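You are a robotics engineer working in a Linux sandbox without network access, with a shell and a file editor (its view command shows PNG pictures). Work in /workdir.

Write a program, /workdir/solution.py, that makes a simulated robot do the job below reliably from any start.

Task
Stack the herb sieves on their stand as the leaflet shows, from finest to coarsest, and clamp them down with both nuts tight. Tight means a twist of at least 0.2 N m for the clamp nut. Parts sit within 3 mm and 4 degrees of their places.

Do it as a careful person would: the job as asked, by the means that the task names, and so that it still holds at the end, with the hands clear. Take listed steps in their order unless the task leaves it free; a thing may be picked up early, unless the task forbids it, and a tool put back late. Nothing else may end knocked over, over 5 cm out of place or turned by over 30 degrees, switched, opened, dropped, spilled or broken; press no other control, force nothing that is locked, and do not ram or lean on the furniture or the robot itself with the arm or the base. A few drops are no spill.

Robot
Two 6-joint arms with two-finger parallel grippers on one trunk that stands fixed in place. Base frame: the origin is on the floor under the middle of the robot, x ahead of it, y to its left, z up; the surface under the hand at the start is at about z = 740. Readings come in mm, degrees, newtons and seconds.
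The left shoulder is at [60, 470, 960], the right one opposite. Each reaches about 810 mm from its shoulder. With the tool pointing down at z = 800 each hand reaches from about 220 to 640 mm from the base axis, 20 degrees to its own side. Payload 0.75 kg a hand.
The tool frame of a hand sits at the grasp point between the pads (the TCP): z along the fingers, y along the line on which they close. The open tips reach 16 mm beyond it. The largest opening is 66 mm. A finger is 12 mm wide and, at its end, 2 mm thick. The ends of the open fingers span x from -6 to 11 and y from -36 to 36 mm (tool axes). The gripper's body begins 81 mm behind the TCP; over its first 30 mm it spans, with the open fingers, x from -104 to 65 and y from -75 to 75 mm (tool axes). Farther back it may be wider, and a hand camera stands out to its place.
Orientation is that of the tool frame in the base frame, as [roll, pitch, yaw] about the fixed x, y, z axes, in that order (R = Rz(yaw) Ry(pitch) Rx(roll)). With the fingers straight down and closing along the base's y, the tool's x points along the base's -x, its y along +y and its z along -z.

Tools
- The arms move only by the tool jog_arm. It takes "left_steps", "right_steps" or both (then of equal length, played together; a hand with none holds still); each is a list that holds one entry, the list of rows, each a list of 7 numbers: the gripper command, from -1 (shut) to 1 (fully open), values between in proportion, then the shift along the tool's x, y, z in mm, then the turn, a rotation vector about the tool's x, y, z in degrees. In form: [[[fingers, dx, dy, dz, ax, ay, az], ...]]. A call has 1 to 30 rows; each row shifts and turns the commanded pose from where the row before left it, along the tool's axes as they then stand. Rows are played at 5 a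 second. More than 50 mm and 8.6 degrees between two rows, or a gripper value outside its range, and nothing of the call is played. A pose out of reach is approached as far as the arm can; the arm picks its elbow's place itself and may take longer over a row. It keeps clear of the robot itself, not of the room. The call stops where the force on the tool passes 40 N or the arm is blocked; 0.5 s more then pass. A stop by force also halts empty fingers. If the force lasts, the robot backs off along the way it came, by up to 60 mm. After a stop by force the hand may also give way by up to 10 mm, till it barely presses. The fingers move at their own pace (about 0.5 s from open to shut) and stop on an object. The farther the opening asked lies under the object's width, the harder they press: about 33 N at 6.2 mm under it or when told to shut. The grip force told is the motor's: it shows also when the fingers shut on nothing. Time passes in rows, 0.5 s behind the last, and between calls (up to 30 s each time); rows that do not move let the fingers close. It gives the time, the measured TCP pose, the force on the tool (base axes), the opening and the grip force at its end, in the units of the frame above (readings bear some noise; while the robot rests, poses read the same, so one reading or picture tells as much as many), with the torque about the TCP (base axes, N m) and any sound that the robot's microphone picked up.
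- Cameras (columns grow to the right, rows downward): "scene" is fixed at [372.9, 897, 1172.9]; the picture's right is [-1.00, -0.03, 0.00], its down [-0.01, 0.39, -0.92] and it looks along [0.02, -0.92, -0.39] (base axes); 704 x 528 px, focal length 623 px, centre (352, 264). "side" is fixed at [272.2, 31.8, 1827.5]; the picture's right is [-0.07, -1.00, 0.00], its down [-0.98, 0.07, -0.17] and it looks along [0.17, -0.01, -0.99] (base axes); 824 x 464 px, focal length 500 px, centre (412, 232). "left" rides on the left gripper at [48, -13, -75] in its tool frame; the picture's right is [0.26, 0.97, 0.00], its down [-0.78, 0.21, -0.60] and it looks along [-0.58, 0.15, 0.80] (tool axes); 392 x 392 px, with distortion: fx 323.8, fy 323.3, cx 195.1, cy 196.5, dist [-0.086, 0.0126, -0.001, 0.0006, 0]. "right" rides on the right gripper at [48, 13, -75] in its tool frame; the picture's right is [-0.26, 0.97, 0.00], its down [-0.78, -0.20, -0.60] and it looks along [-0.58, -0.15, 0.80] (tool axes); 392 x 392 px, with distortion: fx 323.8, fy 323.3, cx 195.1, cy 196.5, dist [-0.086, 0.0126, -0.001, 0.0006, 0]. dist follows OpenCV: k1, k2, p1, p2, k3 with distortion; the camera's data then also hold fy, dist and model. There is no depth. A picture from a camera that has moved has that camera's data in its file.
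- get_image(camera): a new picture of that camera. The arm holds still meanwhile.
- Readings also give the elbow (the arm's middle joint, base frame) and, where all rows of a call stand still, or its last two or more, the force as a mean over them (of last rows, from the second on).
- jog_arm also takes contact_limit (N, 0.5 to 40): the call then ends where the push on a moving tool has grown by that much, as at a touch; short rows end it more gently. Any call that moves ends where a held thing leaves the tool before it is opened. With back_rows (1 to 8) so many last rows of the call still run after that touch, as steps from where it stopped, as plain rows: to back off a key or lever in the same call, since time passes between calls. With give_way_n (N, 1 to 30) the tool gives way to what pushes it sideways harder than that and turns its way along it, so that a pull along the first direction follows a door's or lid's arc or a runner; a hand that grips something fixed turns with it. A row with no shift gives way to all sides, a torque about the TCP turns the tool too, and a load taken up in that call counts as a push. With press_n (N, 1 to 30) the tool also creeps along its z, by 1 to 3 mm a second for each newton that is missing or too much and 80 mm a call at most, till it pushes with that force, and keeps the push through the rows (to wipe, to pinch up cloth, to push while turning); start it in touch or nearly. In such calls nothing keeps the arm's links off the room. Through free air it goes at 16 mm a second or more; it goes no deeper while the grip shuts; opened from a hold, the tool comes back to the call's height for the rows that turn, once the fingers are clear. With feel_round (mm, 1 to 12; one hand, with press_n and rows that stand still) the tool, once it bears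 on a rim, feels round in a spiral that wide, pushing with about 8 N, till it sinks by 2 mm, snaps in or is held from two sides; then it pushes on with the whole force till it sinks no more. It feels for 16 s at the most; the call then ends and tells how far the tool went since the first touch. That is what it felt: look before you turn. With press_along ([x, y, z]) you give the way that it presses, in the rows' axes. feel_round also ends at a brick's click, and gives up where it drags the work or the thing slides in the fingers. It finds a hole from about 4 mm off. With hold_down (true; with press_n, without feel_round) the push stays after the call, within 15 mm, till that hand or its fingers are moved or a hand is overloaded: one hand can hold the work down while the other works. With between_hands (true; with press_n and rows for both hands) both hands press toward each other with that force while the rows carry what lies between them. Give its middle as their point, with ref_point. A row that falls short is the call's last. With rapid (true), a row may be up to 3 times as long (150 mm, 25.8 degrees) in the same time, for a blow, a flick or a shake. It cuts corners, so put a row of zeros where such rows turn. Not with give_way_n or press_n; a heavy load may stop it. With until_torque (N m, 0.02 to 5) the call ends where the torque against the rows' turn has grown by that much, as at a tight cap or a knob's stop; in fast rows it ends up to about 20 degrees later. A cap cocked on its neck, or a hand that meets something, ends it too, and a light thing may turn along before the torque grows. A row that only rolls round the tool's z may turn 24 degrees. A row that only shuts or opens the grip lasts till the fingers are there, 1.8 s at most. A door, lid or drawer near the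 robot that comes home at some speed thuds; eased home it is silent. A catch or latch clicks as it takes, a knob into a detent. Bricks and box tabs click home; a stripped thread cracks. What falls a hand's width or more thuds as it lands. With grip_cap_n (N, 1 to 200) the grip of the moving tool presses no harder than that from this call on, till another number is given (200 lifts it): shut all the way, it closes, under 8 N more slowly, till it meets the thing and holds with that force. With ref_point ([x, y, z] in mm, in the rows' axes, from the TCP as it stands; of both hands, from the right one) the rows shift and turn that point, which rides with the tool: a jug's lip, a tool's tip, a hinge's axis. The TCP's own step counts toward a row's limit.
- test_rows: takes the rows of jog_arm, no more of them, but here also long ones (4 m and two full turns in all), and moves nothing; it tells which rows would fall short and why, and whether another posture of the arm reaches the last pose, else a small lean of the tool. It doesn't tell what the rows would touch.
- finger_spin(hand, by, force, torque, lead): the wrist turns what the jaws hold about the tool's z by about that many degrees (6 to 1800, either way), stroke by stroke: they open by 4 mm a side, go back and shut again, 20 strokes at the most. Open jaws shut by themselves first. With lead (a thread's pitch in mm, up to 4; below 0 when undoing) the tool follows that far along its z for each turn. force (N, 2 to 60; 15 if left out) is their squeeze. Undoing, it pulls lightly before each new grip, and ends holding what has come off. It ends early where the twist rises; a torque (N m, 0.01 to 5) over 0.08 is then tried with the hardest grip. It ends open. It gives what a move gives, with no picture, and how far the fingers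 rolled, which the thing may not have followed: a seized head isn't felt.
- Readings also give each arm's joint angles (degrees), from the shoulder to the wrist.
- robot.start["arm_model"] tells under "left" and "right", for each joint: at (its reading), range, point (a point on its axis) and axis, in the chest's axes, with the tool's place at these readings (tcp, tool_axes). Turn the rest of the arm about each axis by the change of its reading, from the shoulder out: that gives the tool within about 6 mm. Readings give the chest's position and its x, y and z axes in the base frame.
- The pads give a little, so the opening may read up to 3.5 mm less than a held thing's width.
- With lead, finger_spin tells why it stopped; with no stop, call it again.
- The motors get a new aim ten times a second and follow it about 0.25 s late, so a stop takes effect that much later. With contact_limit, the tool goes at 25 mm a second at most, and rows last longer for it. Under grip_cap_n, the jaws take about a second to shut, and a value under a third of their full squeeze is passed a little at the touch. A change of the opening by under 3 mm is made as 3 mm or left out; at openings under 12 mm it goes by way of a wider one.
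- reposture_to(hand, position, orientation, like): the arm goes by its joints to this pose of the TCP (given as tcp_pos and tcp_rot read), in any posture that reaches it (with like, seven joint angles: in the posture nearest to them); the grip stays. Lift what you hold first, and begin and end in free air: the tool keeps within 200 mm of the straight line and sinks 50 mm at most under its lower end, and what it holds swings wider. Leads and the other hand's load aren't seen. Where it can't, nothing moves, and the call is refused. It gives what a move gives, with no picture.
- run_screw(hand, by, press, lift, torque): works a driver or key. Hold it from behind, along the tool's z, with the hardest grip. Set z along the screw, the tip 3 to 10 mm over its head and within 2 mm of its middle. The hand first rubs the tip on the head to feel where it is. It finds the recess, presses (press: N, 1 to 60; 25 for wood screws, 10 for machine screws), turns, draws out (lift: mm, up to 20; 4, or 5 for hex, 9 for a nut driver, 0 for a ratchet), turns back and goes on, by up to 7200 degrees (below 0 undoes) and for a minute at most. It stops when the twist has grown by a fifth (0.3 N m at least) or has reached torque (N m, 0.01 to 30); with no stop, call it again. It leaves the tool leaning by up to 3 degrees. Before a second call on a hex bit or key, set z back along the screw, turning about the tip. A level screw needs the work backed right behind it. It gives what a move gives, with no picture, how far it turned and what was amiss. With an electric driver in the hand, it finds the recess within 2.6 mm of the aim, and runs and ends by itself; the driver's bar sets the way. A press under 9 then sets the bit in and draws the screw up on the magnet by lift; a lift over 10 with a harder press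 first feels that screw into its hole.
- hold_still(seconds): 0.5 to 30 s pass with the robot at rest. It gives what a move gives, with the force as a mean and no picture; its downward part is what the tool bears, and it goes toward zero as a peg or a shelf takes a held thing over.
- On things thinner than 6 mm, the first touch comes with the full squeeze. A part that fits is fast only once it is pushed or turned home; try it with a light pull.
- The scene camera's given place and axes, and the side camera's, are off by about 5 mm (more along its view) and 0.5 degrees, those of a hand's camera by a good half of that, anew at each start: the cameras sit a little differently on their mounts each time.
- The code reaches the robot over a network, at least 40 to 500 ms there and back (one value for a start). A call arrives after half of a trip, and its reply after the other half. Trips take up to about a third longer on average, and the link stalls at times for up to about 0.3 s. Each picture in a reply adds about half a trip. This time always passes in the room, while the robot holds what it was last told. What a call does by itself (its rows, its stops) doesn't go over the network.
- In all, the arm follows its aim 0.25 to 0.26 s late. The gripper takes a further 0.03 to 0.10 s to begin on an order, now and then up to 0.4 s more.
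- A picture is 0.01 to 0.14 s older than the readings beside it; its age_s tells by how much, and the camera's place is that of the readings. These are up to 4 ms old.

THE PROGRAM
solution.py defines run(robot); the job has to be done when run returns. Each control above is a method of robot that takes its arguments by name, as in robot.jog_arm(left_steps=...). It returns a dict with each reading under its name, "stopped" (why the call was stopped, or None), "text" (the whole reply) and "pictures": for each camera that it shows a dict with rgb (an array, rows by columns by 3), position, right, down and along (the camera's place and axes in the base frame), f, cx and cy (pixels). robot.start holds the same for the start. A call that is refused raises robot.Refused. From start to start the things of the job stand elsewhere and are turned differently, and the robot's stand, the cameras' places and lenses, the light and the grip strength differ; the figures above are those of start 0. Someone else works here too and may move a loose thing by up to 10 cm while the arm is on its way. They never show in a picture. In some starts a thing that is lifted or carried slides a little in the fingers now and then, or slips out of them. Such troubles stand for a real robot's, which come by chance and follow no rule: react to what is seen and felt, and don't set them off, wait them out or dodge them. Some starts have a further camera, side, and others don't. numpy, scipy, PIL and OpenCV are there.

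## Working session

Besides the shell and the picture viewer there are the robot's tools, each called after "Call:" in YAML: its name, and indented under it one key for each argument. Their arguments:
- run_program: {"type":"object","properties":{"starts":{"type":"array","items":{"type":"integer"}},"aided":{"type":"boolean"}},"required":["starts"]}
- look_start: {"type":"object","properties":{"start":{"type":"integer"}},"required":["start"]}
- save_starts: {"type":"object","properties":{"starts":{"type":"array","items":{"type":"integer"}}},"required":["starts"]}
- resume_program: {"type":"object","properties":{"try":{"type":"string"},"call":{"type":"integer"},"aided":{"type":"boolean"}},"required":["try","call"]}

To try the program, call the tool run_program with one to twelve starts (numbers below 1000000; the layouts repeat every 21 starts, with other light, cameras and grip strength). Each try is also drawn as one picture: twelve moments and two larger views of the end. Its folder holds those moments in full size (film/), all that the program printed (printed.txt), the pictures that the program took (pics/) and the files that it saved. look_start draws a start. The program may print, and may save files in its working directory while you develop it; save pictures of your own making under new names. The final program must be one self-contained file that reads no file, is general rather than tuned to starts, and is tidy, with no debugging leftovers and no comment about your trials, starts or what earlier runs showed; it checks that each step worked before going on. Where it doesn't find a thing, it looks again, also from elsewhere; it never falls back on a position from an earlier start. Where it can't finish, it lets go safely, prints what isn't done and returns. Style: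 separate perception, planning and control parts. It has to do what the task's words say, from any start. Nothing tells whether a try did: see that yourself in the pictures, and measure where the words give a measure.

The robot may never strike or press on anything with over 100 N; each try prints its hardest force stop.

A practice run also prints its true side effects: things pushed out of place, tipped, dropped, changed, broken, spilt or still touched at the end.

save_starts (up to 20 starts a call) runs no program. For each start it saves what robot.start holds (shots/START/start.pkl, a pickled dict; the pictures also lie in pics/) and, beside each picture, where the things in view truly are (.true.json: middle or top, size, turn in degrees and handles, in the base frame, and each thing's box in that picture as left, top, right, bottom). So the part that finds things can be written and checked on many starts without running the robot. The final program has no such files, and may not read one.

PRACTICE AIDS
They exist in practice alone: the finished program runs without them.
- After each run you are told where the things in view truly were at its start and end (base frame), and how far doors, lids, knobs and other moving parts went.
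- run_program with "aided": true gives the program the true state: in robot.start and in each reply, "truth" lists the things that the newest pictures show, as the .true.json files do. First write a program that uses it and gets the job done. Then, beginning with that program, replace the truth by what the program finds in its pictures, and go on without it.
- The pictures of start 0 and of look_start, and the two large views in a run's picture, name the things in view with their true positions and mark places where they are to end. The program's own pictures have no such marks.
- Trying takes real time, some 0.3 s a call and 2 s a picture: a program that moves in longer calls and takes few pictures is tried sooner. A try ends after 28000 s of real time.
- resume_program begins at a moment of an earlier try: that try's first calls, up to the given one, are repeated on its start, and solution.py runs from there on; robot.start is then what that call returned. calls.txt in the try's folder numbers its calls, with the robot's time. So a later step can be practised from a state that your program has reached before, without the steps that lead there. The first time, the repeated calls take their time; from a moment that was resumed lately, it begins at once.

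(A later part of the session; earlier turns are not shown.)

```bash
cd /workdir; cat src/p4_job.py
```

```text
# ---------------------------------------------------------------------------------------------
# The job: looking
# ---------------------------------------------------------------------------------------------

SURVEY = [  # left-hand poses (place, heading, tilt) that look over the table from well above the rods
    ((300, 250, 1080), 0, -10), ((300, 130, 1060), -30, -10), ((400, 200, 1060), -30, 20), ((480, 170, 1030), 60, 10),
    ((420, 330, 1070), 0, 15), ((520, 420, 1020), -70, 20), ((420, 440, 1060), 15, -5), ((300, 470, 1080), 20, -10)]
REST = ((290, 400, 1020), 0, 10)
SLIDE = (2.5, 0.7, 2.5, 2, 6, 2)  # how a part may sit off its place in the fingers
SLIPS = [(along, 0, out, 0, swung, 0) for swung in (0, 9, -9, 20, -20) for out in (0, 5) for along in (0, 3, -3)[:1 if swung else 3]]
ALIGNED = {  # how exactly a part must hover over its seat (shift and turn)
    "ring": (0.6, 0.6, 1.2, 1.0, 1.0, 6.0), "bar": (0.4, 0.4, 1.2, 0.8, 0.8, 0.3), "nut": (0.4, 0.4, 1.2, 1.2, 1.2, 10.0)}
HOME = {"ring": 4.5, "bar": 2.4, "nut": 4.0}  # from this height over its seat a part that is let go sinks in by itself
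NUT_OPENING, STROKE = 50.0, 300.0
TIGHT = 0.34  # N m as the wrist reads it, of which its own friction makes some 0.05
TIGHT_ENOUGH = (0.3, 0.26)  # where the pads slip before that, at the first and at the last grip
DRAG, LADEN_DRAG = 9.0, 22.0  # N that it takes to slide the stand
TRIES = 6


def mirrored(arm, place, heading, tilt):
    side = arm.model.side
    return tool_pose((place[0], place[1] * side, place[2]), heading * side, tilt)


def above(matrix, height):
    return shift(z=height) @ matrix


def highest(kind, place):
    """How high the edge, or the hole, that is least far in stands in a part's pose."""
    if kind == "bar":
        return place[2, 3] + ROD_OFFSET * abs(place[2, 0])
    return place[2, 3] + (NUT_RADIUS if kind == "nut" else RING_RADIUS) * math.sin(math.radians(lean_of(place)))


def sits_right(kind, seat, place):
    return apart(seat, place) < 3.5 and lean_of(place) < 3 and highest(kind, place) < seat[2, 3] + (2.5 if kind == "bar" else 4)


@contextlib.contextmanager
def on_trial(thing, move):
    """Counts a failure against the move's arm and grip, so that the next plan rather takes others."""
    try:
        yield
    except Failure:
        thing.failed[move.arm.name, move.grip.tilt, move.grip.side] += 1
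        raise


class Job:
    def __init__(self, robot):
        self.rig, self.world = Rig(robot), World()
        self.arms = self.rig.arms
        self.held = {arm: None for arm in self.arms}
        self.home, self.station = None, None  # where the stand was found, and where it is wanted for the work

    def space(self, arm, others=None):
        """The room that an arm has to travel in."""
        thing, grip = self.held[arm] or (None, None)
        others = self.rig.other(arm).balls() if others is None else others
        return Space(self.world, arm.model, others, max(arm.opening, 3), grip and grip.load(), None, thing)

    def work_space(self, arm, touching=()):
        """The room that an arm has to put down what it holds. The other arm can get out of the way."""
        thing, grip = self.held[arm]
        return Space(self.world, arm.model, None, grip.opening, grip.load(), touching, thing)

    def travel(self, arm, tool):
        """Goes to a tool pose by a clear way. The other arm makes room if it has to, and is free to."""
        goal, other = arm.model.solve(tool), self.rig.other(arm)
        if goal is None:
            raise Failure(f"the {arm.name} arm cannot reach far enough")
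        way = None
        if gap_between(other.balls(), np.vstack(arm.model.balls(goal, WIDE_OPEN))) > 30:
            way = self.space(arm).route(arm.joints(), goal)
        if way is None and (self.held[other] or other.asked_opening != SHUT):
            self.rest(other)
        self.follow(arm, way or self.space(arm).route(arm.joints(), goal))

    def follow(self, arm, way):
        if way is None:
            raise Failure(f"there is no clear way for the {arm.name} arm")
        for joints in way:
            self.rig.move({arm: [joints]}, FAST * (0.7 if self.held[arm] else 1))

    def rest(self, arm):
        self.follow(arm, self.space(arm).route(arm.joints(), arm.model.solve(mirrored(arm, *REST))))

    def survey(self):
        """Looks over the table with both hands, finds the things and calibrates the arms on them."""
        taken = {arm: [] for arm in self.arms}
        for look in SURVEY:
            self.rig.move({arm: [arm.model.solve(mirrored(arm, *look))] for arm in self.arms})
            for arm in self.arms:
                taken[arm].append(self.rig.picture(arm))
        views, fingers, slacks = [], [], []
        for arm in self.arms:
            arm.wood = wood_colour([picture["rgb"] for picture, _, _ in taken[arm]])
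            views += [self.rig.view(arm, picture) for picture in taken[arm]]
            fingers.append(sight_fingers(views[-len(SURVEY):]))
            slacks += arm.model.slacks() + fingers[-1].chain[-1:]
        calibrate(views, slacks, fingers, SIEVES, calibrated=False)
        for closer in (True, False):
            self.world.things = [Thing(kind, place) for kind, place, _ in calibrate(views, slacks, fingers, SHAPES, True)]
            self.world.map_table(views)
            if closer:
                views += [view for arm in self.arms for view in self.close_views(arm)]
        for kind in (collections.Counter([*SHAPES, "nut"]) - collections.Counter(t.kind for t in self.world.things)).elements():
            thing = Thing(kind, standing(OPEN_GROUND, 0))
            self.search(thing)
            self.world.things.append(thing)
            self.world.map_table(views)

    def close_views(self, arm):
        """Views of the nearest things from low down and from all sides, in postures like those of the work."""
        things = [thing for thing in self.world.things if thing.kind in SIEVES + ("stand",)]
        things.sort(key=lambda thing: np.linalg.norm(thing.place[:3, 3] - [450, 150 * arm.model.side, TABLE]))
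        looks = [((0, 10), (-60, -45)), ((35, 45), (30, 45)), ((0, 10), (45, 60)), ((35, 45), (-45, -30)), ((20, 30), (-15, 0, 15))]
        views = []
        for tilts, swings in looks:
            for thing in things[len(views) % 3:][:4]:
                tool = plan_gaze(self.space(arm), thing.place[:3, 3] + [0, 0, 20], 210, tilts, swings)
                if tool is not None:
                    self.travel(arm, tool)
                    views.append(self.rig.view(arm))
                    break
        self.rest(arm)
        return views

    def confirm(self, arm, thing):
        """Whether a thing close under the hand is still in its place, which is then known more exactly."""
        slack = Slack(3, 3, 0.7, 0.3, 0.3, 2 * (thing.kind in OBLONG))
        sighting = Sighting(self.rig.view(arm), DETAILS[thing.kind], [thing.place, slack])
        home_in([sighting], [slack], 16)
        report("confirm", thing.kind, [sighting], place_of(sighting))
        if shown_well(sighting):
            thing.place = level(place_of(sighting)) if thing.on_table() else place_of(sighting)
        return shown_well(sighting)

    def spot(self, arm, thing):
        """Looks for a thing anywhere on the table from where the hand is, and notes its place."""
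        if thing.kind == "stand" and self.world.stack():
            place = find_stack(self.rig.view(arm), self.seats())
            if place is not None:
                self.world.place_stand(place @ turn(2, 180 * round((yaw_of(thing.place) - yaw_of(place)) / 180)))
            return place is not None
        twins = [other for other in self.world.things if other is not thing and other.kind == thing.kind]
        seen = [sighting for _, sighting in detect(self.rig.view(arm), [thing.kind])
                if all(apart(place_of(sighting), twin.place) > 20 for twin in twins)]
        if seen:
            thing.place = level(place_of(max(seen, key=Sighting.hits)))
        return bool(seen)

    def search(self, thing):
        """Looks for a thing round its last place, then all over the table."""
        arms = sorted(self.arms, key=lambda arm: -arm.model.side * thing.place[1, 3])
        for arm in arms:
            self.rig.set_fingers([arm], WIDE_OPEN)
            tools = [plan_gaze(self.space(arm), thing.place[:3, 3], 340, (0, 15, 30), swings) for swings in ((-45, -30), (0,), (30, 45))]
            for tool in [tool for tool in tools if tool is not None] + [mirrored(arm, *look) for look in SURVEY]:
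                self.travel(arm, tool)
                if self.spot(arm, thing):
                    return
        raise Failure(f"the {thing.kind} is not to be found")

    # -----------------------------------------------------------------------------------------
    # The job: taking and setting down
    # -----------------------------------------------------------------------------------------

    def take(self, thing, move):
        """Grips a thing on the table and lifts it."""
        arm, grip, planned = move.arm, move.grip, thing.place
        self.rig.set_fingers([arm], grip.opening)
        self.travel(arm, off(move.pick, grip.way_down()[-1]))
        if not self.confirm(arm, thing):
            self.search(thing)
            if apart(thing.place, planned) > 6:
                raise Failure(f"the {thing.kind} has moved")
            self.rig.set_fingers([arm], grip.opening)
            self.travel(arm, off(move.pick, grip.way_down()[-1]))
        turned_by = wrap(yaw_of(thing.place) - yaw_of(planned), 180) * (thing.kind == "bar")
        tool = grip.at(thing.place, yaw_of(move.pick @ inverse(grip.tool)) + turned_by)
        self.rig.slide(arm, above(tool, 22))
        self.rig.settle(arm, above(tool, 22), np.eye(4), (1.5, 1.5, 3, 2, 2, 2), 3)
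        self.grasp(arm, thing, grip, tool)
        self.rig.slide(arm, above(tool, LIFT))
        self.check_grip(arm)

    def grasp(self, arm, thing, grip, tool):
        self.rig.slide(arm, tool, SLOW)
        self.rig.settle(arm, tool, np.eye(4), (1.0, 1.0, 1.2, 1.2, 1.2, 1.2), 4)
        self.rig.set_fingers([arm], SHUT)
        self.held[arm] = thing, grip
        self.check_grip(arm)

    def holds(self, arm):
        _, grip = self.held[arm]
        return max(1.0, grip.width - 4) < arm.opening < grip.width + 3

    def check_grip(self, arm):
        if not self.holds(arm):
            raise Failure(f"the {arm.name} hand does not hold the {self.held[arm][0].kind}")

    def in_hand(self, arm):
        """The held part's pose in the tool's frame, as the hand's own camera sees it."""
        (thing, grip), view, slack = self.held[arm], self.rig.view(arm), Slack(*SLIDE)
        sighting = Sighting(view, DETAILS[thing.kind], view.hand + [slack, inverse(grip.tool)])
        home_in_from(SLIPS, [sighting], [slack])
        report("hand", thing.kind, [sighting], place_of(sighting))
        return compose(sighting.chain[-2:]) if shown_well(sighting, share=0.6, least=15) else inverse(grip.tool)

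    def let_go(self, arm, opening):
        self.rig.set_fingers([arm], opening)
        self.held[arm] = None
        self.rig.slide(arm, above(arm.tool(), 22), SLOW)

    def set_down(self, arm, place):
        """Stands the held thing on the table."""
        thing, grip = self.held[arm]
        cost, tool = grip.best(self.work_space(arm), place, UPWARD)
        if cost == math.inf:
            raise Failure(f"the {thing.kind} cannot be set down there")
        self.travel(arm, above(tool, LIFT))
        self.check_grip(arm)
        thing.place = level(tool @ inverse(grip.tool))
        holding = self.in_hand(arm)
        if arm.model.solve(thing.place @ inverse(holding)) is not None:
            tool = thing.place @ inverse(holding)
        self.rig.slide(arm, above(tool, 8))
        self.rig.settle(arm, above(tool, 8), holding, (3, 3, 1.5, 1.5, 1.5, 5), 3)
        self.rig.slide(arm, above(tool, -1), SLOW, free=False)
        self.let_go(arm, grip.opening)
        self.rig.slide(arm, above(tool, LIFT))

    def put_aside(self, arm):
        """Stands the held thing on the nearest free spot."""
        thing, grip = self.held[arm]
        self.set_down(arm, plan_spot(self.work_space(arm), thing, grip, arm.tool()))

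    # -----------------------------------------------------------------------------------------
    # The job: stacking
    # -----------------------------------------------------------------------------------------

    def post_watcher(self, watcher, target, others, swings=range(-40, 41, 10)):
        """Brings a free hand to where it sees a target from the side, clear of the balls that the other arm will fill."""
        self.rig.set_fingers([watcher], WIDE_OPEN)
        for distance in (190, 220, 260, 320):
            tool = plan_gaze(self.space(watcher, others), target, distance, (30, 38), swings)
            if tool is not None:
                self.travel(watcher, tool)
                return
        raise Failure("there is no place from which to watch the stack")

    def seats(self, without=None):
        return [(thing.kind, thing.seat) for thing in self.world.stack() if thing is not without]

    def watch_stack(self, height):
        """Brings both hands to where they see the stack at a height over the table."""
        target = transform(self.world.one("stand").place, (0, 0, height))
        for arm in self.arms:
            self.post_watcher(arm, target, np.array([[target[0] - back, target[1] - 90 * arm.model.side, target[2] + back, 70] for back in (100, 200)]))

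    def stack_fit(self, arms, without=None):
        """A fit, still to be done, of the stack to new views from these hands."""
        views = [self.rig.view(arm) for arm in arms]
        views = [view.behind(*self.rig.other(arm).finger_hulls()) for arm, view in zip(arms, views)]
        return StackFit(views, self.world.one("stand").place, self.seats(without))

    def sight_stand(self, arms):
        stand, seen = self.world.one("stand"), self.stack_fit(arms)
        stand.lost = not seen.find()
        report("stand", "stand", seen.sightings, compose(seen.stand))
        if stand.lost:
            raise Failure("the stand is not in its place")
        self.world.place_stand(compose(seen.stand))
        return seen

    def sight_held(self, arm, shapes=DETAILS):
        """Fits the stack and the part held over it to new views from both hands."""
        thing, grip = self.held[arm]
        self.check_grip(arm)
        seen, slack = self.stack_fit([arm, self.rig.other(arm)]), Slack(*SLIDE)
        good = seen.find((thing.kind, shapes[thing.kind], seen.views[0].hand + [slack, inverse(grip.tool)]), slack, SLIPS)
        report("held", thing.kind, seen.sightings, seen.place(), "stand", compose(seen.stand))
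        if not good:
            raise Failure(f"the {thing.kind} does not show over the stand")
        self.world.place_stand(compose(seen.stand))
        return seen
< truncated lines 290-373 >
            tool = arm.tool()
            self.let_go(arm, grip.opening - 6)
            thing.place = self.world.one("stand").place @ thing.aim
            thing.lost = not self.spot_on_stack(thing, [arm, self.rig.other(arm)])
            if not left or thing.lost or thing.seat is not None or thing.kind != "bar":
                return
            self.grasp(arm, thing, grip, tool)

    def make_handy(self, thing, later):
        """Takes a thing to another spot on the table, if it is in the way or will be much easier to mount from there."""
        for _ in range(3):
            move = plan_relay(self.world, later, self.arms, thing)
            if move is None:
                return
            note("carry", thing.kind, move.arm.name, move.grip.tilt, move.drop[:2, 3])
            self.take(thing, move)
            with on_trial(thing, move):
                self.set_down(move.arm, move.drop @ inverse(move.grip.tool))

    def mount(self, thing):
        """Puts one part into its seat on the stand."""
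        if thing.seat is not None:
            return
        self.make_handy(thing, self.world)
        move = plan_mounting(self.world, self.arms, thing)
        if move.cost == math.inf:
            raise Failure(f"no hand can bring the {thing.kind} to its place")
        note(thing.kind, move.arm.name, move.grip.tilt, move.grip.side)
        arm, watcher = move.arm, self.rig.other(move.arm)
        self.take(thing, move)
        way = [arm.model.solve(tool) for tool in move.waypoints()]
        seat = self.world.one("stand").place @ thing.aim
        if thing.kind == "bar":  # only from along the bar does it show whether both holes are over their rods
            self.post_watcher(watcher, transform(seat, (0, 0, ENTRIES["bar"] + 12)), move.balls(), (-20, -10, 0))
        else:
            self.post_watcher(watcher, transform(seat, (0, 0, 12)), move.balls())
        self.sight_stand([watcher])
        self.travel(arm, move.waypoints()[-1])
        self.check_grip(arm)
        with on_trial(thing, move):
            self.rig.move({arm: way[-2::-1]}, STEADY)
            self.seat_held(arm)
            self.rig.move({arm: way[1:]}, STEADY)
            if thing.seat is None:
                raise Failure(f"the {thing.kind} does not sit right")

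    def stack_part(self, kind):
        self.mount(self.world.one(kind))

    # -----------------------------------------------------------------------------------------
    # The job: moving the stand
    # -----------------------------------------------------------------------------------------

    @contextlib.contextmanager
    def rods_held(self, grips):
        """Keeps each of these hands shut on its own rod. Grips are tool poses in the stand's frame."""
        stand = self.world.one("stand")
        self.rig.set_fingers(list(grips), ROD_OPENING)
        for arm, grip in grips.items():
            self.travel(arm, off(stand.place @ grip, ROD_WAY))
        self.sight_stand(list(grips))
        try:
            for arm, grip in grips.items():
                self.rig.slide(arm, stand.place @ grip, SLOW)
                self.rig.settle(arm, stand.place @ grip, np.eye(4), (1.0, 1.0, 2, 1.5, 1.5, 1.5), 4)
            self.rig.set_fingers(list(grips), SHUT)
            if not all(ROD_RADIUS < arm.opening < 3 * ROD_RADIUS for arm in grips):
                raise Failure("a hand missed its rod")
            yield
        finally:
            self.rig.ease(grips)
            self.rig.set_fingers(list(grips), ROD_OPENING)
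            self.rig.move({arm: arm.line(off(arm.tool(), ROD_WAY)) for arm in grips}, SLOW)

    def draw(self, place):
        """Slides the stand, whose rods both hands hold, to a place. It counts as lost till it is seen again."""
        stand = self.world.one("stand")
        grips = {arm: inverse(stand.place) @ arm.tool() for arm in self.arms}
        pull = unit(place[:3, 3] - stand.place[:3, 3]) * (LADEN_DRAG if self.world.stack() else DRAG) / 2
        paths = {arm: [arm.pulling(joints, pull) for joints in arm.line(above(place, 2) @ grips[arm])] for arm in self.arms}
        self.home, stand.lost = stand.place if self.home is None else self.home, True
        try:
            self.rig.move(paths, SLOW, free=False)
        finally:
            self.world.place_stand(stand_between(grips, stand.place))
        note("  draw", difference(stand.place, place), [arm.opening for arm in self.arms])

    def haul(self, goal, near):
        """Draws the stand over the table with a hand on each rod, till it is about so near to a goal (mm)."""
        for leeway in (1, 1, 1.25, 1.5, 1.75):
            if within(difference(self.world.one("stand").place, goal), np.array((1, 1, 1, 1, 1, 0.6)) * near * leeway):
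                return
            place, grips = plan_haul(self.world, self.arms, goal)
            note("haul", place[:2, 3], [(int(g[2, 3]), round(lean_of(g @ TOOL_DOWN))) for g in grips.values()])
            with self.rods_held(grips):
                self.draw(place)
            self.sight_stand(self.arms)
        raise Failure("the stand does not follow the hands")

    def nuts(self):
        """For each arm the nut that goes onto the rod on its side."""
        nuts = sorted((thing for thing in self.world.things if thing.kind == "nut"), key=lambda nut: -nut.place[1, 3])
        if nuts[0].aim is None:
            for arm, nut in zip(self.arms, nuts):
                nut.aim = above(own_rod(arm, self.world.one("stand").place), LEVELS["nut"])
        return {arm: max(nuts, key=lambda nut: nut.aim[0, 3] * own_rod(arm, self.world.one("stand").place)[0, 3]) for arm in self.arms}

    def bring_near(self):
        """Clears the way and draws the stand to where the hands reach over its rods."""
        stand = self.world.one("stand")
        station = standing(*STATION, yaw=90 * np.sign(stand.place[1, 0]))
        self.world.keep_clear = [Thing("stand", place) for place in track(stand.place, station)]
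        self.nuts()
        loose = [thing for thing in self.world.things if thing is not stand and thing.seat is None]
        for thing in sorted(loose, key=lambda thing: -len(thing.posts())):
            if thing.kind in CLAMP or in_the_way(self.world, thing) or apart(thing.place, station) < PLATE_LENGTH:
                self.make_handy(thing, self.world.with_stand_at(station))
                if in_the_way(self.world, thing):
                    raise Failure(f"the {thing.kind} cannot be moved out of the way")
        self.haul(station, 8)
        self.world.keep_clear, self.station = [], station

    def put_back(self):
        self.station = None
        if self.home is not None:
            self.haul(self.home, 20)

    # -----------------------------------------------------------------------------------------
    # The job: the nuts
    # -----------------------------------------------------------------------------------------

    def mount_nut(self, arm):
        self.mount(self.nuts()[arm])

    def grip_nut(self, arm, nut, spin, centre):
        """Turns the open hand back to a spin of its wrist and shuts it on a nut. Gives the level at which the nut shows."""
        self.rig.set_fingers([arm], NUT_OPENING)
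        self.rig.roll(arm, spin - arm.read_joints[5], 23)
        seen = self.sight_part(nut, nut.seat, [arm, self.rig.other(arm)], Slack(0.3, 0.3, 2, 0.5, 0.5, 0))
        if not seen:
            raise Failure("a nut does not show on its rod")
        tool = over_nut(seen.place(), yaw_of(arm.tool() @ TOOL_DOWN), centre) @ inverse(compose(seen.views[0].hand)) @ arm.tool()
        if np.linalg.norm(difference(arm.tool(), tool)) > 4:
            self.rig.slide(arm, tool, SLOW)
        self.rig.settle(arm, tool, np.eye(4), (0.5, 0.5, 0.8, 1, 1, 10), 5)
        self.rig.set_fingers([arm], SHUT)
        if abs(arm.opening - 2 * NUT_RADIUS) > 3:
            raise Failure("a hand missed its nut")
        return seen.on_stand()[2, 3]

    def run_down(self, arm, nut):
        """Spins a nut down its thread in long strokes, till it is about to meet the bar."""
        for _ in range(14):
            if nut.seat[2, 3] < NUT_DOWN + 0.1:
                return
            height = max(nut.seat[2, 3], self.grip_nut(arm, nut, -STROKE / 2, 0.0) - 3.5)
            start = arm.read_joints[5]
            twist = self.rig.roll(arm, min(STROKE, (height - NUT_DOWN) / THREAD_PITCH * 360), 20, until_torque=0.22)
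            height -= (arm.read_joints[5] - start) / 360 * THREAD_PITCH
            note("  run", round(height, 1), twist)
            nut.seat[2, 3] = NUT_DOWN if twist is None and height < NUT_DOWN + 2 else height
        raise Failure("a nut does not run down its thread")

    def tighten(self, arm, nut):
        """Turns a nut on in small steps, till the wrist feels enough twist. Takes a new grip where the pads slip."""
        felt = []
        for enough in np.linspace(*TIGHT_ENOUGH, 10):
            if self.grip_nut(arm, nut, -60, PAD_MIDDLE) > NUT_DOWN + 6:
                nut.seat[2, 3] += 4
                raise Failure("a nut is not down on the bar")
            start, twists = arm.tool() @ shift(PAD_MIDDLE), [0.0]
            while arm.read_joints[5] < 120 and len(twists) < 20 and apart(arm.tool() @ shift(PAD_MIDDLE), start) < 2.5:
                twist = self.rig.roll(arm, 20 if twists[-1] < 0.13 else 10 if twists[-1] < 0.22 else 5, 6, PAD_MIDDLE)
                note("  twist", twist, arm.opening, apart(arm.tool() @ shift(PAD_MIDDLE), start))
                if twist is None or twist < max(twists) - 0.12:
                    break
                twists.append(twist)
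                if np.mean(twists[-2:]) >= TIGHT:
                    return
            felt += twists
            if sum(twist >= enough for twist in felt) >= 4:
                return
        raise Failure("a nut does not come tight")

    def screw(self, arm, tight):
        """Runs a nut down, and tightens it if asked, while the other hand holds the stand still."""
        nut, other = self.nuts()[arm], self.rig.other(arm)
        grip = plan_rod_grip(self.world, other, [self.world.one("stand").place])
        if grip is None:
            raise Failure("no hand can hold the stand still")
        with self.rods_held({other: grip}):
            self.rig.set_fingers([arm], NUT_OPENING)
            self.travel(arm, above(over_nut(nut.place, bearing(nut.place[:3, 3] - arm.model.shoulder()) + STROKE / 2), 30))
            try:
                self.run_down(arm, nut)
                if tight:
                    self.tighten(arm, nut)
            finally:
                self.rig.set_fingers([arm], NUT_OPENING)
                self.rig.slide(arm, above(arm.tool(), 40))

    # -----------------------------------------------------------------------------------------
    # The job: its steps, and going on after a mishap
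    # -----------------------------------------------------------------------------------------

    def inspect(self):
        """Looks whether every part is still in its seat."""
        self.watch_stack(LEVELS["orange"])
        seen = self.sight_stand(self.arms)
        note("end", [difference(seat, seen.on_stand(index)).round(1).tolist() for index, (_, seat) in enumerate(self.seats())])
        if not all(sits_right(kind, seat, seen.on_stand(index)) for index, (kind, seat) in enumerate(self.seats())):
            raise Failure("the stack does not look right")

    def clear_hands(self):
        for arm in self.arms:
            self.rest(arm)

    def steps(self):
        """The job's steps, each as its name, what does it and that one's arguments."""
        left, right = self.arms
        return [("find the parts", self.survey), ("draw the stand near", self.bring_near),
                *((f"stack the {kind}" + " sieve" * (kind in SIEVES), self.stack_part, kind) for kind in STACK_ORDER),
                ("fit the bar", self.stack_part, "bar"),
                ("fit the left nut", self.mount_nut, left), ("fit the right nut", self.mount_nut, right),
                ("run the left nut down", self.screw, left, False),  # before the other is tightened, or the bar would tilt
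                ("tighten the right nut", self.screw, right, True), ("tighten the left nut", self.screw, left, True),
                ("put the stand back", self.put_back), ("check the stack", self.inspect), ("take the hands away", self.clear_hands)]

    def free_hands(self):
        """Sets down what the hands still hold, and marks as lost what has slipped out of them."""
        for arm in self.arms:
            if self.held[arm] and self.holds(arm):
                thing, grip = self.held[arm]
                place, clear = arm.tool() @ inverse(grip.tool), TABLE + LIFT
                if apart(place, self.world.one("stand").place) < ROD_OFFSET + NUT_RADIUS:
                    clear = TABLE + thing.aim[2, 3] + ENTRIES.get(thing.kind, SKIRT_HEIGHT) + 16
                self.rig.slide(arm, above(arm.tool(), max(0.0, clear - place[2, 3])), SLOW)
                self.put_aside(arm)
            elif self.held[arm]:
                thing, grip = self.held[arm]
                thing.place, thing.lost, self.held[arm] = level(arm.tool() @ inverse(grip.tool)), True, None
                self.rig.set_fingers([arm], grip.opening)

    def recover(self):
        """Frees both hands, finds again what was lost, and fetches the stand if it has been moved."""
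        self.free_hands()
        for thing in self.world.things:
            if thing.lost:
                if thing.aim is not None and apart(thing.place, self.world.one("stand").place) < 100:
                    self.watch_stack(thing.aim[2, 3] + 12)
                    thing.lost = not self.spot_on_stack(thing, self.arms)
                if thing.lost:
                    self.search(thing)
                thing.lost = False
        if self.station is not None and apart(self.world.one("stand").place, self.station) > 25:
            self.bring_near()

    def persist(self, step, *arguments):
        """Does a step, and after a mishap tidies up and tries it again."""
        for left in range(TRIES, 0, -1):
            try:
                self.recover()
                return step(*arguments)
            except Failure as failure:
                note("  !", failure)
                if left == 1:
                    raise

    def give_up(self):
        for step in (self.free_hands, self.put_back, self.clear_hands):
            with contextlib.suppress(Failure):
                step()


def run(robot):
    job = begin(robot)
    steps = job.steps()
    for count, (_, *step) in enumerate(steps):
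        if count < job.done: continue
        try:
            job.persist(*step)
        except Failure as failure:
            job.give_up()
            print(f"Stopped because {failure}. Not done: {', '.join(name for name, *_ in steps[count:])}.")
            return
        job.done = count + 1; checkpoint(job)
    print("The sieves are stacked and clamped.")
```

```bash
cd /workdir; sed -n 212,285p src/p2_plan.py
```

```text
    def stack(self):
        """The things on the stand, from the top down."""
        return sorted((thing for thing in self.things if thing.seat is not None), key=lambda thing: -thing.seat[2, 3])

    def place_stand(self, place):
        self.one("stand").place = level(place)
        for thing in self.stack():
            thing.place = level(place) @ thing.seat

    def with_stand_at(self, place):
        """The world as it will be once the stand is at another place."""
        later = copy.copy(self)
        later.things = [copy.copy(thing) if thing.kind == "stand" or thing.seat is not None else thing for thing in self.things]
        later.place_stand(place)
        return later

    def map_table(self, views):
        """Takes for table what was seen as wood or lies by a known thing. The rest may be tall, like the leaflet."""
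        floor = np.dstack([GRID, np.full(GRID.shape[:2], TABLE)])
        clear = np.zeros(GRID.shape[:2], bool)
        for view in views:
            pixels, ahead = view.pixels(floor), transform(inverse(compose(view.chain)), floor)[..., 2] > 50
            clear |= ahead & view.shows(pixels) & (sample(cv2.blur(view.map("wood"), (5, 5)), pixels) > 0.7)
        for x, y, radius, _ in posts_of(self.things):
            clear |= np.hypot(GRID[..., 0] - x, GRID[..., 1] - y) < radius + 15
        unknown = ndimage.binary_opening(np.pad(~clear, 4, constant_values=True), np.ones((7, 7)))[4:-4, 4:-4]
        self.to_edge = ndimage.distance_transform_edt(~unknown) * CELL
        tall = unknown & (GRID[..., 0] > OPEN_GROUND)
        self.to_tall = (ndimage.distance_transform_edt(~tall) - ndimage.distance_transform_edt(tall)) * CELL

    def room(self, without):
        """Over the grid, how far it is to the nearest thing or to the table's edge."""
        posts = posts_of([thing for thing in self.things + self.keep_clear if thing is not without])
        room = (np.linalg.norm(GRID[:, :, None] - posts[:, :2], axis=3) - posts[:, 2]).min(2)
        return np.minimum(room, np.minimum(self.to_edge - CELL, GRID[..., 0] - PLATFORM_FRONT - 30))


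class Space:
    """The room that one arm has: the world and the other arm, less the things that its fingers are to touch."""

    def __init__(self, world, model, others, opening, load=None, touching=None, carried=None):
        self.world, self.model, self.others, self.opening, self.load = world, model, others, opening, load
        things = [thing for thing in world.things if thing is not carried]
        self.posts = posts_of(things)
        rods = self.posts[self.posts[:, 2] == ROD_RADIUS]
        self.finger_posts = np.vstack([posts_of([thing for thing in things if thing not in (touching or ())]), rods])
        self.touches_table = touching is not None

    def gap(self, joints, loaded=True):
        """The least distance of the arm from anything."""
        fingers, body = self.model.balls(joints, self.opening, self.load if loaded else None)
        balls = np.vstack([fingers, body])
        low = body if self.touches_table else balls
        platform = np.maximum(balls[:, 0] - PLATFORM_FRONT, balls[:, 2] - self.model.nominal_shoulder[2] + PLATFORM_DROP)
        heights = balls[:, 2:3] - TABLE
        tall = np.maximum(self.world.to_tall[cell_of(balls[:, :2] - heights * [LEAN, 0])], heights[:, 0] - TALL)
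        gaps = [gap_to_posts(fingers, self.finger_posts), gap_to_posts(body, self.posts), (low[:, 2] - low[:, 3]).min() - TABLE,
                (np.minimum(platform - 10, tall) - balls[:, 3]).min()]
        if self.others is not None:
            gaps.append(gap_between(balls, self.others) - 15)
        return min(gaps)

    def cost(self, tools, least=4.0):
        """How awkward a series of tool poses is; infinite if one is out of reach or too near to something.

        At the first pose the load is where it belongs, and may touch.
        """
        postures = [self.model.solve(tool, JOINT_SPARE) for tool in tools]
        if any(joints is None for joints in postures):
            return math.inf
        gap = math.inf
        for joints in postures:
            gap = min(gap, self.gap(joints, loaded=joints is not postures[0]))
            if gap < least:
```

```bash
cd /workdir; sed -n 286,378p src/p4_job.py
```

```text
        if not good:
            raise Failure(f"the {thing.kind} does not show over the stand")
        self.world.place_stand(compose(seen.stand))
        return seen

    def aim_tool(self, arm, seen, goal):
        """The tool's pose that brings the held part, as it was just seen, to a goal in the stand's frame."""
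        return compose(seen.stand) @ goal @ inverse(seen.place()) @ arm.tool()

    def steer(self, arm, seen, goal, tolerances):
        tool, holding = self.aim_tool(arm, seen, goal), inverse(arm.tool()) @ seen.place()
        if np.linalg.norm(difference(arm.tool(), tool)) > 4:
            self.rig.slide(arm, tool, SLOW)
        self.rig.settle(arm, tool, holding, tolerances)

    def hover(self, arm, goal, tolerances):
        """Steers the held part till the cameras show it at a goal in the stand's frame."""
        seen = self.sight_held(arm)
        for _ in range(3):
            if within(difference(seen.on_stand(), goal), tolerances * 1.6):
                break
            self.steer(arm, seen, goal, tolerances)
            seen = self.sight_held(arm)
        return seen

    def press_in(self, arm, seen, goal, radius, sway=0.0, pivot=(0, 0, 0)):
        """Lowers the held part to a goal in the stand's frame. What goes onto the rods is stirred meanwhile."""
        tool = self.aim_tool(arm, seen, goal)
        if self.held[arm][0].kind in CLAMP:
            self.rig.stir(arm, tool, radius, sway, transform(seen.place(), pivot))
        else:
            self.rig.slide(arm, tool, SLOW / 2, free=False)

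    def insert(self, arm, seat):
        """Lowers the held part, which is just over the stack or partly on it, into its seat."""
        kind = self.held[arm][0].kind
        family = kind if kind in CLAMP else "ring"
        entry, aligned = ENTRIES.get(kind, SKIRT_HEIGHT), np.array(ALIGNED[family])
        seen, depth, swept, trims = self.sight_held(arm), 1.0, True, 0
        for _ in range(11):
            place = seen.on_stand()
            height, yaw = highest(kind, place) - seat[2, 3], yaw_of(place)
            goal = seat @ turn(2, yaw - wrap(yaw, 180) * (kind == "bar"))
            note("  in", round(height, 1), difference(goal, place))
            if kind in STACK_ORDER[1:]:  # it keeps within the ring below, as near to the stand's axis as may be
                goal[:2, 3] = 0.35 * seen.on_stand(1)[:2, 3]
            if height < HOME[family]:
                if family != "ring" or apart(place, seat) < 1.2 + 0.2 * trims or trims == 3:
                    return
                trims += 1
                self.steer(arm, seen, above(goal, 1.5), aligned)
            elif height < entry - 2.5:
                depth -= 0.7
                self.press_in(arm, seen, above(goal, depth), 2.5 if kind == "bar" else 0.5, 1.5 * (kind == "bar"))
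            elif kind == "bar" and 2 * (place[2, 3] - seat[2, 3]) - height < entry - 4 and not swept:  # one end is on its rod
                swept = True
                self.press_in(arm, seen, above(goal, entry - 6), 0.8, 3.5, (-ROD_OFFSET * np.sign(place[2, 0]), 0, 0))
            else:
                self.steer(arm, seen, above(goal, entry + 9), aligned * 3)
                seen, swept = self.hover(arm, above(goal, entry + 3), aligned), False
                self.press_in(arm, seen, above(goal, entry - 7), 2.5, 1.5)
            seen = self.sight_held(arm, NESTED)
        raise Failure(f"the {kind} does not go in")

    def sight_part(self, thing, seat, arms, slack):
        """Fits the stack, with a part that lies near a seat on it, to new views. Gives the fit, or None."""
        seen = self.stack_fit(arms, without=thing)
        good = seen.find((thing.kind, NESTED[thing.kind], seen.stand + [seat, slack]), slack, SLIPS[:1])
        report("seated", thing.kind, seen.sightings, seen.place(), "stand", compose(seen.stand))
        if good:
            self.world.place_stand(compose(seen.stand))
        return seen if good else None

    def spot_on_stack(self, thing, arms):
        """Looks for a part that was let go over its seat. Notes where it lies, and whether it sits right."""
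        for loose in (1, 2.5):
            seen = self.sight_part(thing, thing.aim, arms, Slack(*np.array((2, 2, 2.5, 2.5, 2.5, thing.kind == "bar")) * loose))
            if seen:
                thing.place = seen.place()
                thing.seat = thing.aim.copy() if sits_right(thing.kind, thing.aim, seen.on_stand()) else None
                return True
        return False

    def seat_held(self, arm):
        """Inserts the held part, lets it go and looks how it sits. A bar that hangs on the rods is taken again."""
        thing, grip = self.held[arm]
        for left in (2, 1, 0):
            self.insert(arm, thing.aim)
            tool = arm.tool()
            self.let_go(arm, grip.opening - 6)
            thing.place = self.world.one("stand").place @ thing.aim
            thing.lost = not self.spot_on_stack(thing, [arm, self.rig.other(arm)])
            if not left or thing.lost or thing.seat is not None or thing.kind != "bar":
```

```bash
cd /workdir; cat src/p3_control.py; cat dev/wrap.py; cat dev/build.sh dev/resume.sh
```

```text
# ---------------------------------------------------------------------------------------------
# Control: moving the soft arms
# ---------------------------------------------------------------------------------------------

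FAST, STEADY, SLOW = 34.0, 14.0, 6.0  # mm in a row
ROW_TURN, ROWS_IN_CALL = 7.0, 30
SHUT = 0.0
SWING_STIFFNESS = 2.5  # N m for each degree


def read_pose(reply, name):
    roll, pitch, yaw = reply[f"{name}_tcp_rot"]
    return shift(*reply[f"{name}_tcp_pos"]) @ turn(2, yaw) @ turn(1, pitch) @ turn(0, roll)


def camera_pose(picture):
    u, _, v = np.linalg.svd(np.array([picture["right"], picture["down"], picture["along"]], float).T)
    return pose(u @ v, picture["position"])


class Friction:
    """How far the command must lead each joint: a bias, and a width in the direction of motion. A Kalman filter."""

    def __init__(self):
        self.state = np.array([(0, 0.2), (-0.4, 0.75), (-0.1, 0.35), (0, 0.15), (0, 0.15), (0, 0.25)])
        self.covariance = np.array([np.diag([0.5, 0.25 * width]) ** 2 for width in self.state[:, 1]])

    def lead(self, directions):
        return self.state[:, 0] + directions * self.state[:, 1]

    def forget(self, drift):
        self.covariance[:, 0, 0] += drift ** 2
        self.covariance[:, 1, 1] += (0.1 * drift) ** 2

    def learn(self, lead, directions):
        for joint in np.flatnonzero(np.abs(directions) == 1):
            seen, covariance = np.array([1, directions[joint]]), self.covariance[joint]
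            gain = covariance @ seen / (seen @ covariance @ seen + 0.06 ** 2)
            self.state[joint] += gain * (lead[joint] - seen @ self.state[joint])
            self.covariance[joint] = covariance - np.outer(gain, seen @ covariance)
        self.state[:, 1] = np.clip(self.state[:, 1], 0.03, 1.5)


class Arm:
    """One arm's readings and the pose last commanded. Postures and poses given to it are true ones, not read ones."""

    def __init__(self, name, start):
        mount = inverse(read_pose(start, name)) @ camera_pose(start["pictures"][name])
        self.name, self.friction = name, Friction()
        self.model = Kinematics(1 if name == "left" else -1, np.array(start["chest position"], float), mount)
        self.note(start)
        self.command, self.asked_opening, self.directions = self.read_tool, WIDE_OPEN, np.zeros(6)
        self.wood, self.play = None, None

    def note(self, reply):
        self.read_tool, self.opening = read_pose(reply, self.name), reply[f"{self.name}_opening"]
        self.read_joints = backward(self.model.nominal_shoulder, self.read_tool)
        if self.read_joints is None:
            side = self.model.side
            self.read_joints = np.delete(reply[f"{self.name}_joint angles"], 2) * [-side, 1, 1, -side, 1, -side]

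    def joints(self):
        return self.read_joints + self.model.offsets()

    def tool(self):
        return self.model.tool(self.joints())

    def balls(self):
        return np.vstack(self.model.balls(self.joints(), self.opening))

    def finger_hulls(self):
        return [transform(self.tool(), finger_hull(self.opening, side)) for side in (1, -1)]

    def chain(self, read_tool):
        """The chain to the tool. Pictures taken while the arm stays put share one play."""
        self.play = self.play or Slack(0.7, 0.7, 0.7, 0.16, 0.16, 0.16)
        return self.model.chain(self.read_joints, read_tool, self.play)

    def row(self, step=(0,) * 6):
        return [2 * self.asked_opening / WIDE_OPEN - 1, *map(float, step)]

    def rows(self, postures):
        """The rows that take the arm through these postures, each joint's command leading it by its friction."""
        rows, before, self.play = [], self.joints(), None
        for joints in postures:
            self.directions, before = np.clip((joints - before) / 0.02, -1, 1), joints
            asked = forward(self.model.nominal_shoulder, joints - self.model.offsets() + self.friction.lead(self.directions))
            step = inverse(self.command) @ asked
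            parts = 1 + int(max(np.linalg.norm(step[:3, 3]) / 49, np.linalg.norm(rotation_vector(step)) / 8.5))
            for left in range(parts, 0, -1):
                step = inverse(self.command) @ asked
                step = np.r_[step[:3, 3], rotation_vector(step)] / left
                rows.append(self.row(step))
                self.command = self.command @ nudge(step)
        return rows

    def learn(self, travel):
        """After a move in free air, compares the command with the reading."""
        asked = backward(self.model.nominal_shoulder, self.command)
        self.friction.forget(0.04 + min(0.5, 0.01 * travel))
        if asked is None or np.abs(asked - self.read_joints - self.friction.lead(self.directions)).max() > 3.0:
            self.restart(self.directions)
        else:
            self.friction.learn(asked - self.read_joints, self.directions)

    def restart(self, directions=0.0):
        """Takes the command from the reading, where the robot has not kept the one that it was given."""
        self.command = forward(self.model.nominal_shoulder, self.read_joints + self.friction.lead(directions))
        self.friction.forget(0.5)

    def line(self, goal):
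        """The postures along a straight line from the present pose."""
        start = self.tool()
        count = int(math.dist(start[:3, 3], goal[:3, 3]) / 10) + 2
        return [self.model.nearest(between(start, goal, t)) for t in np.linspace(0, 1, count)[1:]]

    def pulling(self, joints, force):
        """The posture to aim at, so as to be in a given one while the hand exerts a force. The swing joint yields most."""
        lever = (self.model.tool(joints)[:3, 3] - self.model.shoulder()) / 1000
        return joints + np.eye(6)[0] * np.cross(lever, force)[2] / SWING_STIFFNESS

    def correction(self, error, point, tolerances):
        """The joint step that best removes a small error at a point that rides on the tool.

        No joint stops just where it should, so only those are moved that are worth that risk.
        """
        joints, here = self.joints(), self.tool() @ point
        levers = np.array([difference(here, self.model.tool(joints + step) @ point) for step in np.eye(6) * 0.1]).T
        levers, error = 10 * levers / tolerances[:, None], error / tolerances
        risks = (levers ** 2).sum(0) * (0.05 + 0.12 * self.friction.state[:, 1]) ** 2
        options = []
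        for chosen in list(itertools.product((0, 1), repeat=6))[1:]:
            some = levers * chosen
            step = np.linalg.solve(some.T @ some + 0.02 * np.eye(6), some.T @ error)
            options.append((((some @ step - error) ** 2).sum() + risks @ chosen, step))
        return min(options, key=lambda option: option[0])[1]


def paced(paths, speed):
    """For each arm one posture per row along its path, all in step and with a gentle start and end."""
    fine, lengths = {}, {}
    for arm, postures in paths.items():
        corners = [arm.joints(), *postures]
        pieces = np.linspace(0, 1, max(1, 12 // len(postures)) + 1)[1:]
        fine[arm] = np.array([corners[0]] + [a + (b - a) * t for a, b in zip(corners, corners[1:]) for t in pieces])
        tools = [arm.model.tool(joints) for joints in fine[arm]]
        steps = np.array([difference(a, b) for a, b in zip(tools, tools[1:])])
        rows = np.maximum(np.linalg.norm(steps[:, :3], axis=1) / speed, np.linalg.norm(steps[:, 3:], axis=1) / min(ROW_TURN, speed / 2))
        lengths[arm] = np.r_[0, np.cumsum(rows + 1e-6)]
    count = math.ceil(max(length[-1] for length in lengths.values())) + 2
    pace = np.minimum(np.minimum(np.arange(count) + 0.5, count - np.arange(count) - 0.5), 2)
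    shares = np.cumsum(pace) / pace.sum()
    return {arm: np.array([np.interp(shares * lengths[arm][-1], lengths[arm], joint) for joint in fine[arm].T]).T for arm in paths}


class Rig:
    """Both arms and their cameras."""

    def __init__(self, robot):
        self.robot = robot
        self.arms = [Arm(name, robot.start) for name in ("left", "right")]

    def other(self, arm):
        return self.arms[arm is self.arms[0]]

    def call(self, tool, **arguments):
        try:
            reply = getattr(self.robot, tool)(**arguments)
        except self.robot.Refused as refusal:
            for arm in self.arms:
                arm.restart()
            raise Failure(f"a call was refused: {refusal}") from refusal
        for arm in self.arms:
            arm.note(reply)
        return reply

    def play(self, rows):
        """Plays each arm's rows. A stop by force is a failure."""
        count = max(map(len, rows.values()))
        rows = {arm: own + [arm.row()] * (count - len(own)) for arm, own in rows.items()}
        for first in range(0, count, ROWS_IN_CALL):
            reply = self.call("jog_arm", **{f"{arm.name}_steps": [own[first:first + ROWS_IN_CALL]] for arm, own in rows.items()})
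            if reply["stopped"]:
                for arm in rows:
                    arm.restart()
                raise Failure(f"a move was stopped: {reply['stopped']}")

    def step(self, postures, free=True):
        """Goes through one posture per row. Free says that the hands end up touching nothing."""
        starts = {arm: arm.joints() for arm in postures}
        self.play({arm: arm.rows(own) + [arm.row()] for arm, own in postures.items()})
        if free:
            for arm, start in starts.items():
                arm.learn(np.abs(arm.joints() - start).max())

    def move(self, paths, speed=FAST, free=True):
        self.step(paced(paths, speed), free)

    def slide(self, arm, goal, speed=STEADY, free=True):
        self.move({arm: arm.line(goal)}, speed, free)

    def ease(self, arms):
        """Tells the arms to be where they are, so that they stop pulling at what they hold."""
        self.step({arm: [arm.joints()] for arm in arms}, free=False)

    def stir(self, arm, goal, radius, sway, pivot):
        """Sinks to a goal, circling and swaying about a pivot ever wider, so that a part that bears on an edge finds its hole."""
        start, postures = arm.tool(), []
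        for t in np.linspace(0, 1, 29)[1:]:
            aside = radius * t * turn(2, 3 * 360 * t)[:3, 0]
            swayed = shift(*(pivot + aside)) @ turn(2, sway * t * math.sin(4 * math.pi * t)) @ shift(*-pivot)
            postures.append(arm.model.nearest(swayed @ between(start, goal, min(1.0, 2.5 * t))))
        self.step({arm: postures + [arm.model.nearest(goal)]}, free=False)

    def settle(self, arm, goal, point, tolerances, tries=8):
        """Works the tool onto a goal, till a point that rides on it is within the tolerances (shift and turn)."""
        for left in range(tries, -1, -1):
            error = difference(arm.tool() @ point, goal @ point)
            if within(error, tolerances):
                return True
            if left:
                self.step({arm: [arm.joints() + arm.correction(error, point, np.array(tolerances, float))]})
        return False

    def roll(self, arm, angle, pace, centre=0.0, **limit):
        """Turns the wrist clockwise, about a line that lies so far along the pads.

        Gives the twist that it meets at the end (N m), or None if it was stopped on the way.
        """
        count = math.ceil(abs(angle) / pace) or 1
        rows = [arm.row((0, 0, 0, 0, 0, angle / count))] * count + [arm.row()] * 2
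        about = {"ref_point": [centre, 0.0, 0.0]} if centre else {}
        reply = self.call("jog_arm", **{f"{arm.name}_steps": [rows]}, **about, **limit)
        arm.command, arm.play = arm.command @ shift(centre) @ turn(2, angle) @ shift(-centre), None
        if reply["stopped"]:
            arm.restart()
            return None
        return -float(np.dot(reply[f"{arm.name}_wrist_torque"], arm.tool()[:3, 2]))

    def set_fingers(self, arms, opening):
        for arm in arms:
            arm.asked_opening = opening
        self.play({arm: [arm.row()] * 2 for arm in arms})

    def picture(self, arm):
        """A picture from a hand's camera, with the chain that leads to that hand and the fingers' opening."""
        picture = self.robot.get_image(camera=arm.name)["pictures"][arm.name]
        return picture, arm.chain(camera_pose(picture) @ inverse(arm.model.mount[1])), arm.opening

    def view(self, arm, taken=None):
        picture, hand, opening = taken or self.picture(arm)
        return View(picture, arm.wood, hand, arm.model.mount, opening)



# ======================= development wrapper =======================
import sys as _sys, pickle as _pickle, traceback as _traceback, time as _time
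class _Log:
    def __init__(s, robot): s.r=robot; s.start=robot.start; s.log=[('start',{},robot.start)]; s.Refused=robot.Refused; s.truth=None
    def __getattr__(s,n):
        if n.startswith('__'): raise AttributeError(n)
        f=getattr(s.r,n)
        def g(**k):
            o=f(**k); s.log.append((n,k,o))
            if 'truth' in o and n=='get_image': s.truth=o['truth']
            return o
        return g
_run=run
def run(robot):
    global ROBOT
    np.set_printoptions(precision=1, suppress=True, linewidth=200)
    ROBOT=_Log(robot); t=_time.process_time()
    try: _run(ROBOT)
    except Exception: print(_traceback.format_exc()[-(200 if isinstance(_sys.exc_info()[1],Failure) else 900):])
    finally:
        _pickle.dump(ROBOT.log,open('log.pkl','wb'))
        print('calls',len(ROBOT.log)-1,'pics',sum(n=='get_image' for n,_,_ in ROBOT.log),'cpu',round(_time.process_time()-t))
_NAME={'pan':'catch pan','lid':'sieve lid','bar':'clamp bar','nut':'clamp nut','stand':'sieve stand',**{c:c+' sieve' for c in SIEVES}}
_MID={'pan':13,'lid':13.5,'bar':15.5,'nut':9,'stand':107,**{c:13 for c in SIEVES}}
def _true(kind,place):
    c=transform(place,[0,0,_MID[kind]]); T=[t for t in ROBOT.truth or [] if t['name']==_NAME[kind]]
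    if not T: return None,None
    t=min(T,key=lambda t:np.linalg.norm(c-t['centre'])); return c-t['centre'],t
def report(tag,kind,sightings,place,kind2=None,place2=None):
    e,t=_true(kind,place); line=f'  {tag} {kind} '+' '.join(f'{s.hits()}/{s.expected}' for s in sightings[:1])+f' all {sum(s.hits() for s in sightings)}/{sum(s.expected for s in sightings)}'
    if kind2:
        e2,t2=_true(kind2,place2); line+=f' rel {place[:3,3]-place2[:3,3]} lean {lean_of(inverse(place2)@place):.1f}'
        if t and t2: line+=f' | err {e-e2} tilt {t["tilt"]}'
    elif t: line+=f' | err {e} at {t["centre"]} tilt {t["tilt"]}'
    open('report.txt','a').write(f'{len(ROBOT.log)-1}'+line+'\n'); views=list({id(s.view.rgb):s.view for s in sightings}.values()); ims=[]
    for v in views:
        im=cv2.resize(v.rgb[...,::-1],None,fx=2,fy=2,interpolation=cv2.INTER_CUBIC)
        dot=lambda u,c:cv2.circle(im,tuple(int(x) for x in np.clip((u+.5)*2-.5,-1e4,1e4)*16),14,c,-1,cv2.LINE_AA,4)
        for s in sightings:
            if s.view.rgb is v.rgb:
                for _,uv,_,_ in s.outline():
                    for u in uv[s.view.shows(uv)] if len(uv) else []: dot(u,(255,255,0))
                for u in (s.edges if len(s.points) else []): dot(u,(255,0,255))
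        ims.append(im)
    cv2.imwrite(f'r{len(ROBOT.log)-1:04d}_{tag}_{kind}.jpg',np.hstack(ims),[cv2.IMWRITE_JPEG_QUALITY,80])
def _plain(o):
    if isinstance(o,np.ndarray): return {'__a':o.tolist()}
    return o
class _P(_pickle.Pickler):
    def persistent_id(s,o):
        if o is ROBOT: return 'robot'
        if isinstance(o,type) and globals().get(o.__name__) is o: return 'c:'+o.__name__
class _U(_pickle.Unpickler):
    def persistent_load(s,i): return ROBOT if i=='robot' else globals()[i[2:]]
def checkpoint(job):
    import io,zlib
    b=io.BytesIO(); _P(b,2).dump(job); open(f'cp{len(ROBOT.log)-1:04d}.bin','wb').write(zlib.compress(b.getvalue()))
    note('cp')
def note(*a):
    open('report.txt','a').write(f'{len(ROBOT.log)-1} # '+' '.join(map(str,a))+'\n')
    if a[0].strip()=='!': print(len(ROBOT.log)-1,*a)
def begin(robot):
    import io,zlib,base64
    if 'RESUME' in globals():
        return _U(io.BytesIO(zlib.decompress(base64.b64decode(RESUME[min(RESUME,key=lambda t:math.dist(t,robot.start['left_tcp_pos'] if 'left_tcp_pos' in robot.start else list(robot.start['pictures'].values())[0]['position']))])))).load()
    job=Job(robot); job.done=0
    return job
#!/bin/bash
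# build.sh [extra files]: parts + extras + dev wrapper
cd /workdir; ( for f in src/p*.py "$@" dev/wrap.py; do cat $f; echo; done ) > solution.py
#!/bin/bash
# resume.sh RUN:CALL ... [extra files]: build with those checkpoints
cd /workdir; python3 - "$@" <<'P'
import sys,pickle,base64,subprocess
R={}
def key(o): return tuple(o['left_tcp_pos']) if 'left_tcp_pos' in o else tuple(map(float,list(o['pictures'].values())[0]['position']))
for a in sys.argv[1:]:
    if ':' in a:
        run,c=a.split(':'); log=pickle.load(open(f'runs/{run}/log.pkl','rb'))
        R[tuple(next(o for _,_,o in log[int(c)::-1] if 'left_tcp_pos' in o)['left_tcp_pos'])]=base64.b64encode(open(f'runs/{run}/cp{int(c):04d}.bin','rb').read()).decode()
open('/tmp/resume.py','w').write('RESUME='+repr(R)+'\n'); print(list(R))
subprocess.run(['dev/build.sh','/tmp/resume.py']+[a for a in sys.argv[1:] if ':' not in a])
P
wc -c solution.py
```

```bash
cd /workdir; ls runs | tail -8; grep -v -E "^\s*$" runs/035_start26/report.txt | cut -c1-220 | head -70; cat runs/035_start26/printed.txt | cut -c1-200 | head -40
```

```text
034_start37
034_start38
034_start39
035_start21
035_start24
035_start26
035_start40
035_start41
43 # cp
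43 # carry bar right 41 [ 615.2 -544.8]
47  confirm bar 90/112 all 90/112 | err [ 9.6 -4.5 -0.7] at [653.0, -165.0, 755.0] tilt 0
54  hand bar 70/82 all 70/82 | err [ 8.6 -3.8 -4.1] at [634.0, -513.0, 809.0] tilt 1
59 # carry green right 0 [ 343.7 -202.9]
63  confirm green 78/126 all 78/126 | err [ 8.5 -2.2  0.6] at [387.0, -208.0, 753.0] tilt 0
73  hand green 35/69 all 35/69 | err [ 9.9 -1.4  0. ] at [359.0, -230.0, 804.0] tilt 2
78 # carry purple right 35 [ 492.2 -289.5]
82  confirm purple 95/140 all 95/140 | err [10.3 -2.8  0.7] at [536.0, -8.0, 753.0] tilt 0
93  hand purple 47/52 all 47/52 | err [ 8.2 -2.5 -1.8] at [459.0, -319.0, 808.0] tilt 1
98 # carry nut left 10 [401.8 199. ]
101  confirm nut 30/140 all 30/140 | err [12.6  0.3  0.4] at [386.0, 4.0, 749.0] tilt 0
141 #   ! the left hand does not hold the nut
145 # haul [452.2 -86.6] [(110, 50), (90, 50)]
150  stand stand 0/1 all 264/531 | err [10.7 -1.6 -0.1] at [520.0, -170.0, 847.0] tilt 0
161 #   ! a move was stopped: stopped in row 1 (left hand): the force on the tool passed its limit at 40 N (the readings are from after the stop); the commanded pose is now the measured one
161 # haul [452.9 -85.8] [(110, 50), (90, 50)]
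166  stand stand 1/7 all 250/522 | err [10.1 -2.6 -0. ] at [525.0, -173.0, 847.0] tilt 0
176 #   ! a hand missed its rod
176 #   ! the hands cannot get at the rods
176 #   ! the hands cannot get at the rods
176 #   ! the hands cannot get at the rods
141   ! the left hand does not hold the nut
161   ! a move was stopped: stopped in row 1 (left hand): the force on the tool passed its limit at 40 N (the readings are from after the stop); the commanded pose is now the measured one
176   ! a hand missed its rod
176   ! the hands cannot get at the rods
176   ! the hands cannot get at the rods
176   ! the hands cannot get at the rods
Stopped because the hands cannot get at the rods. Not done: draw the stand near, stack the pan, stack the green sieve, stack the red sieve, stack the blue sieve, stack the yellow sieve, stack the purp
calls 178 pics 48 cpu 75
```

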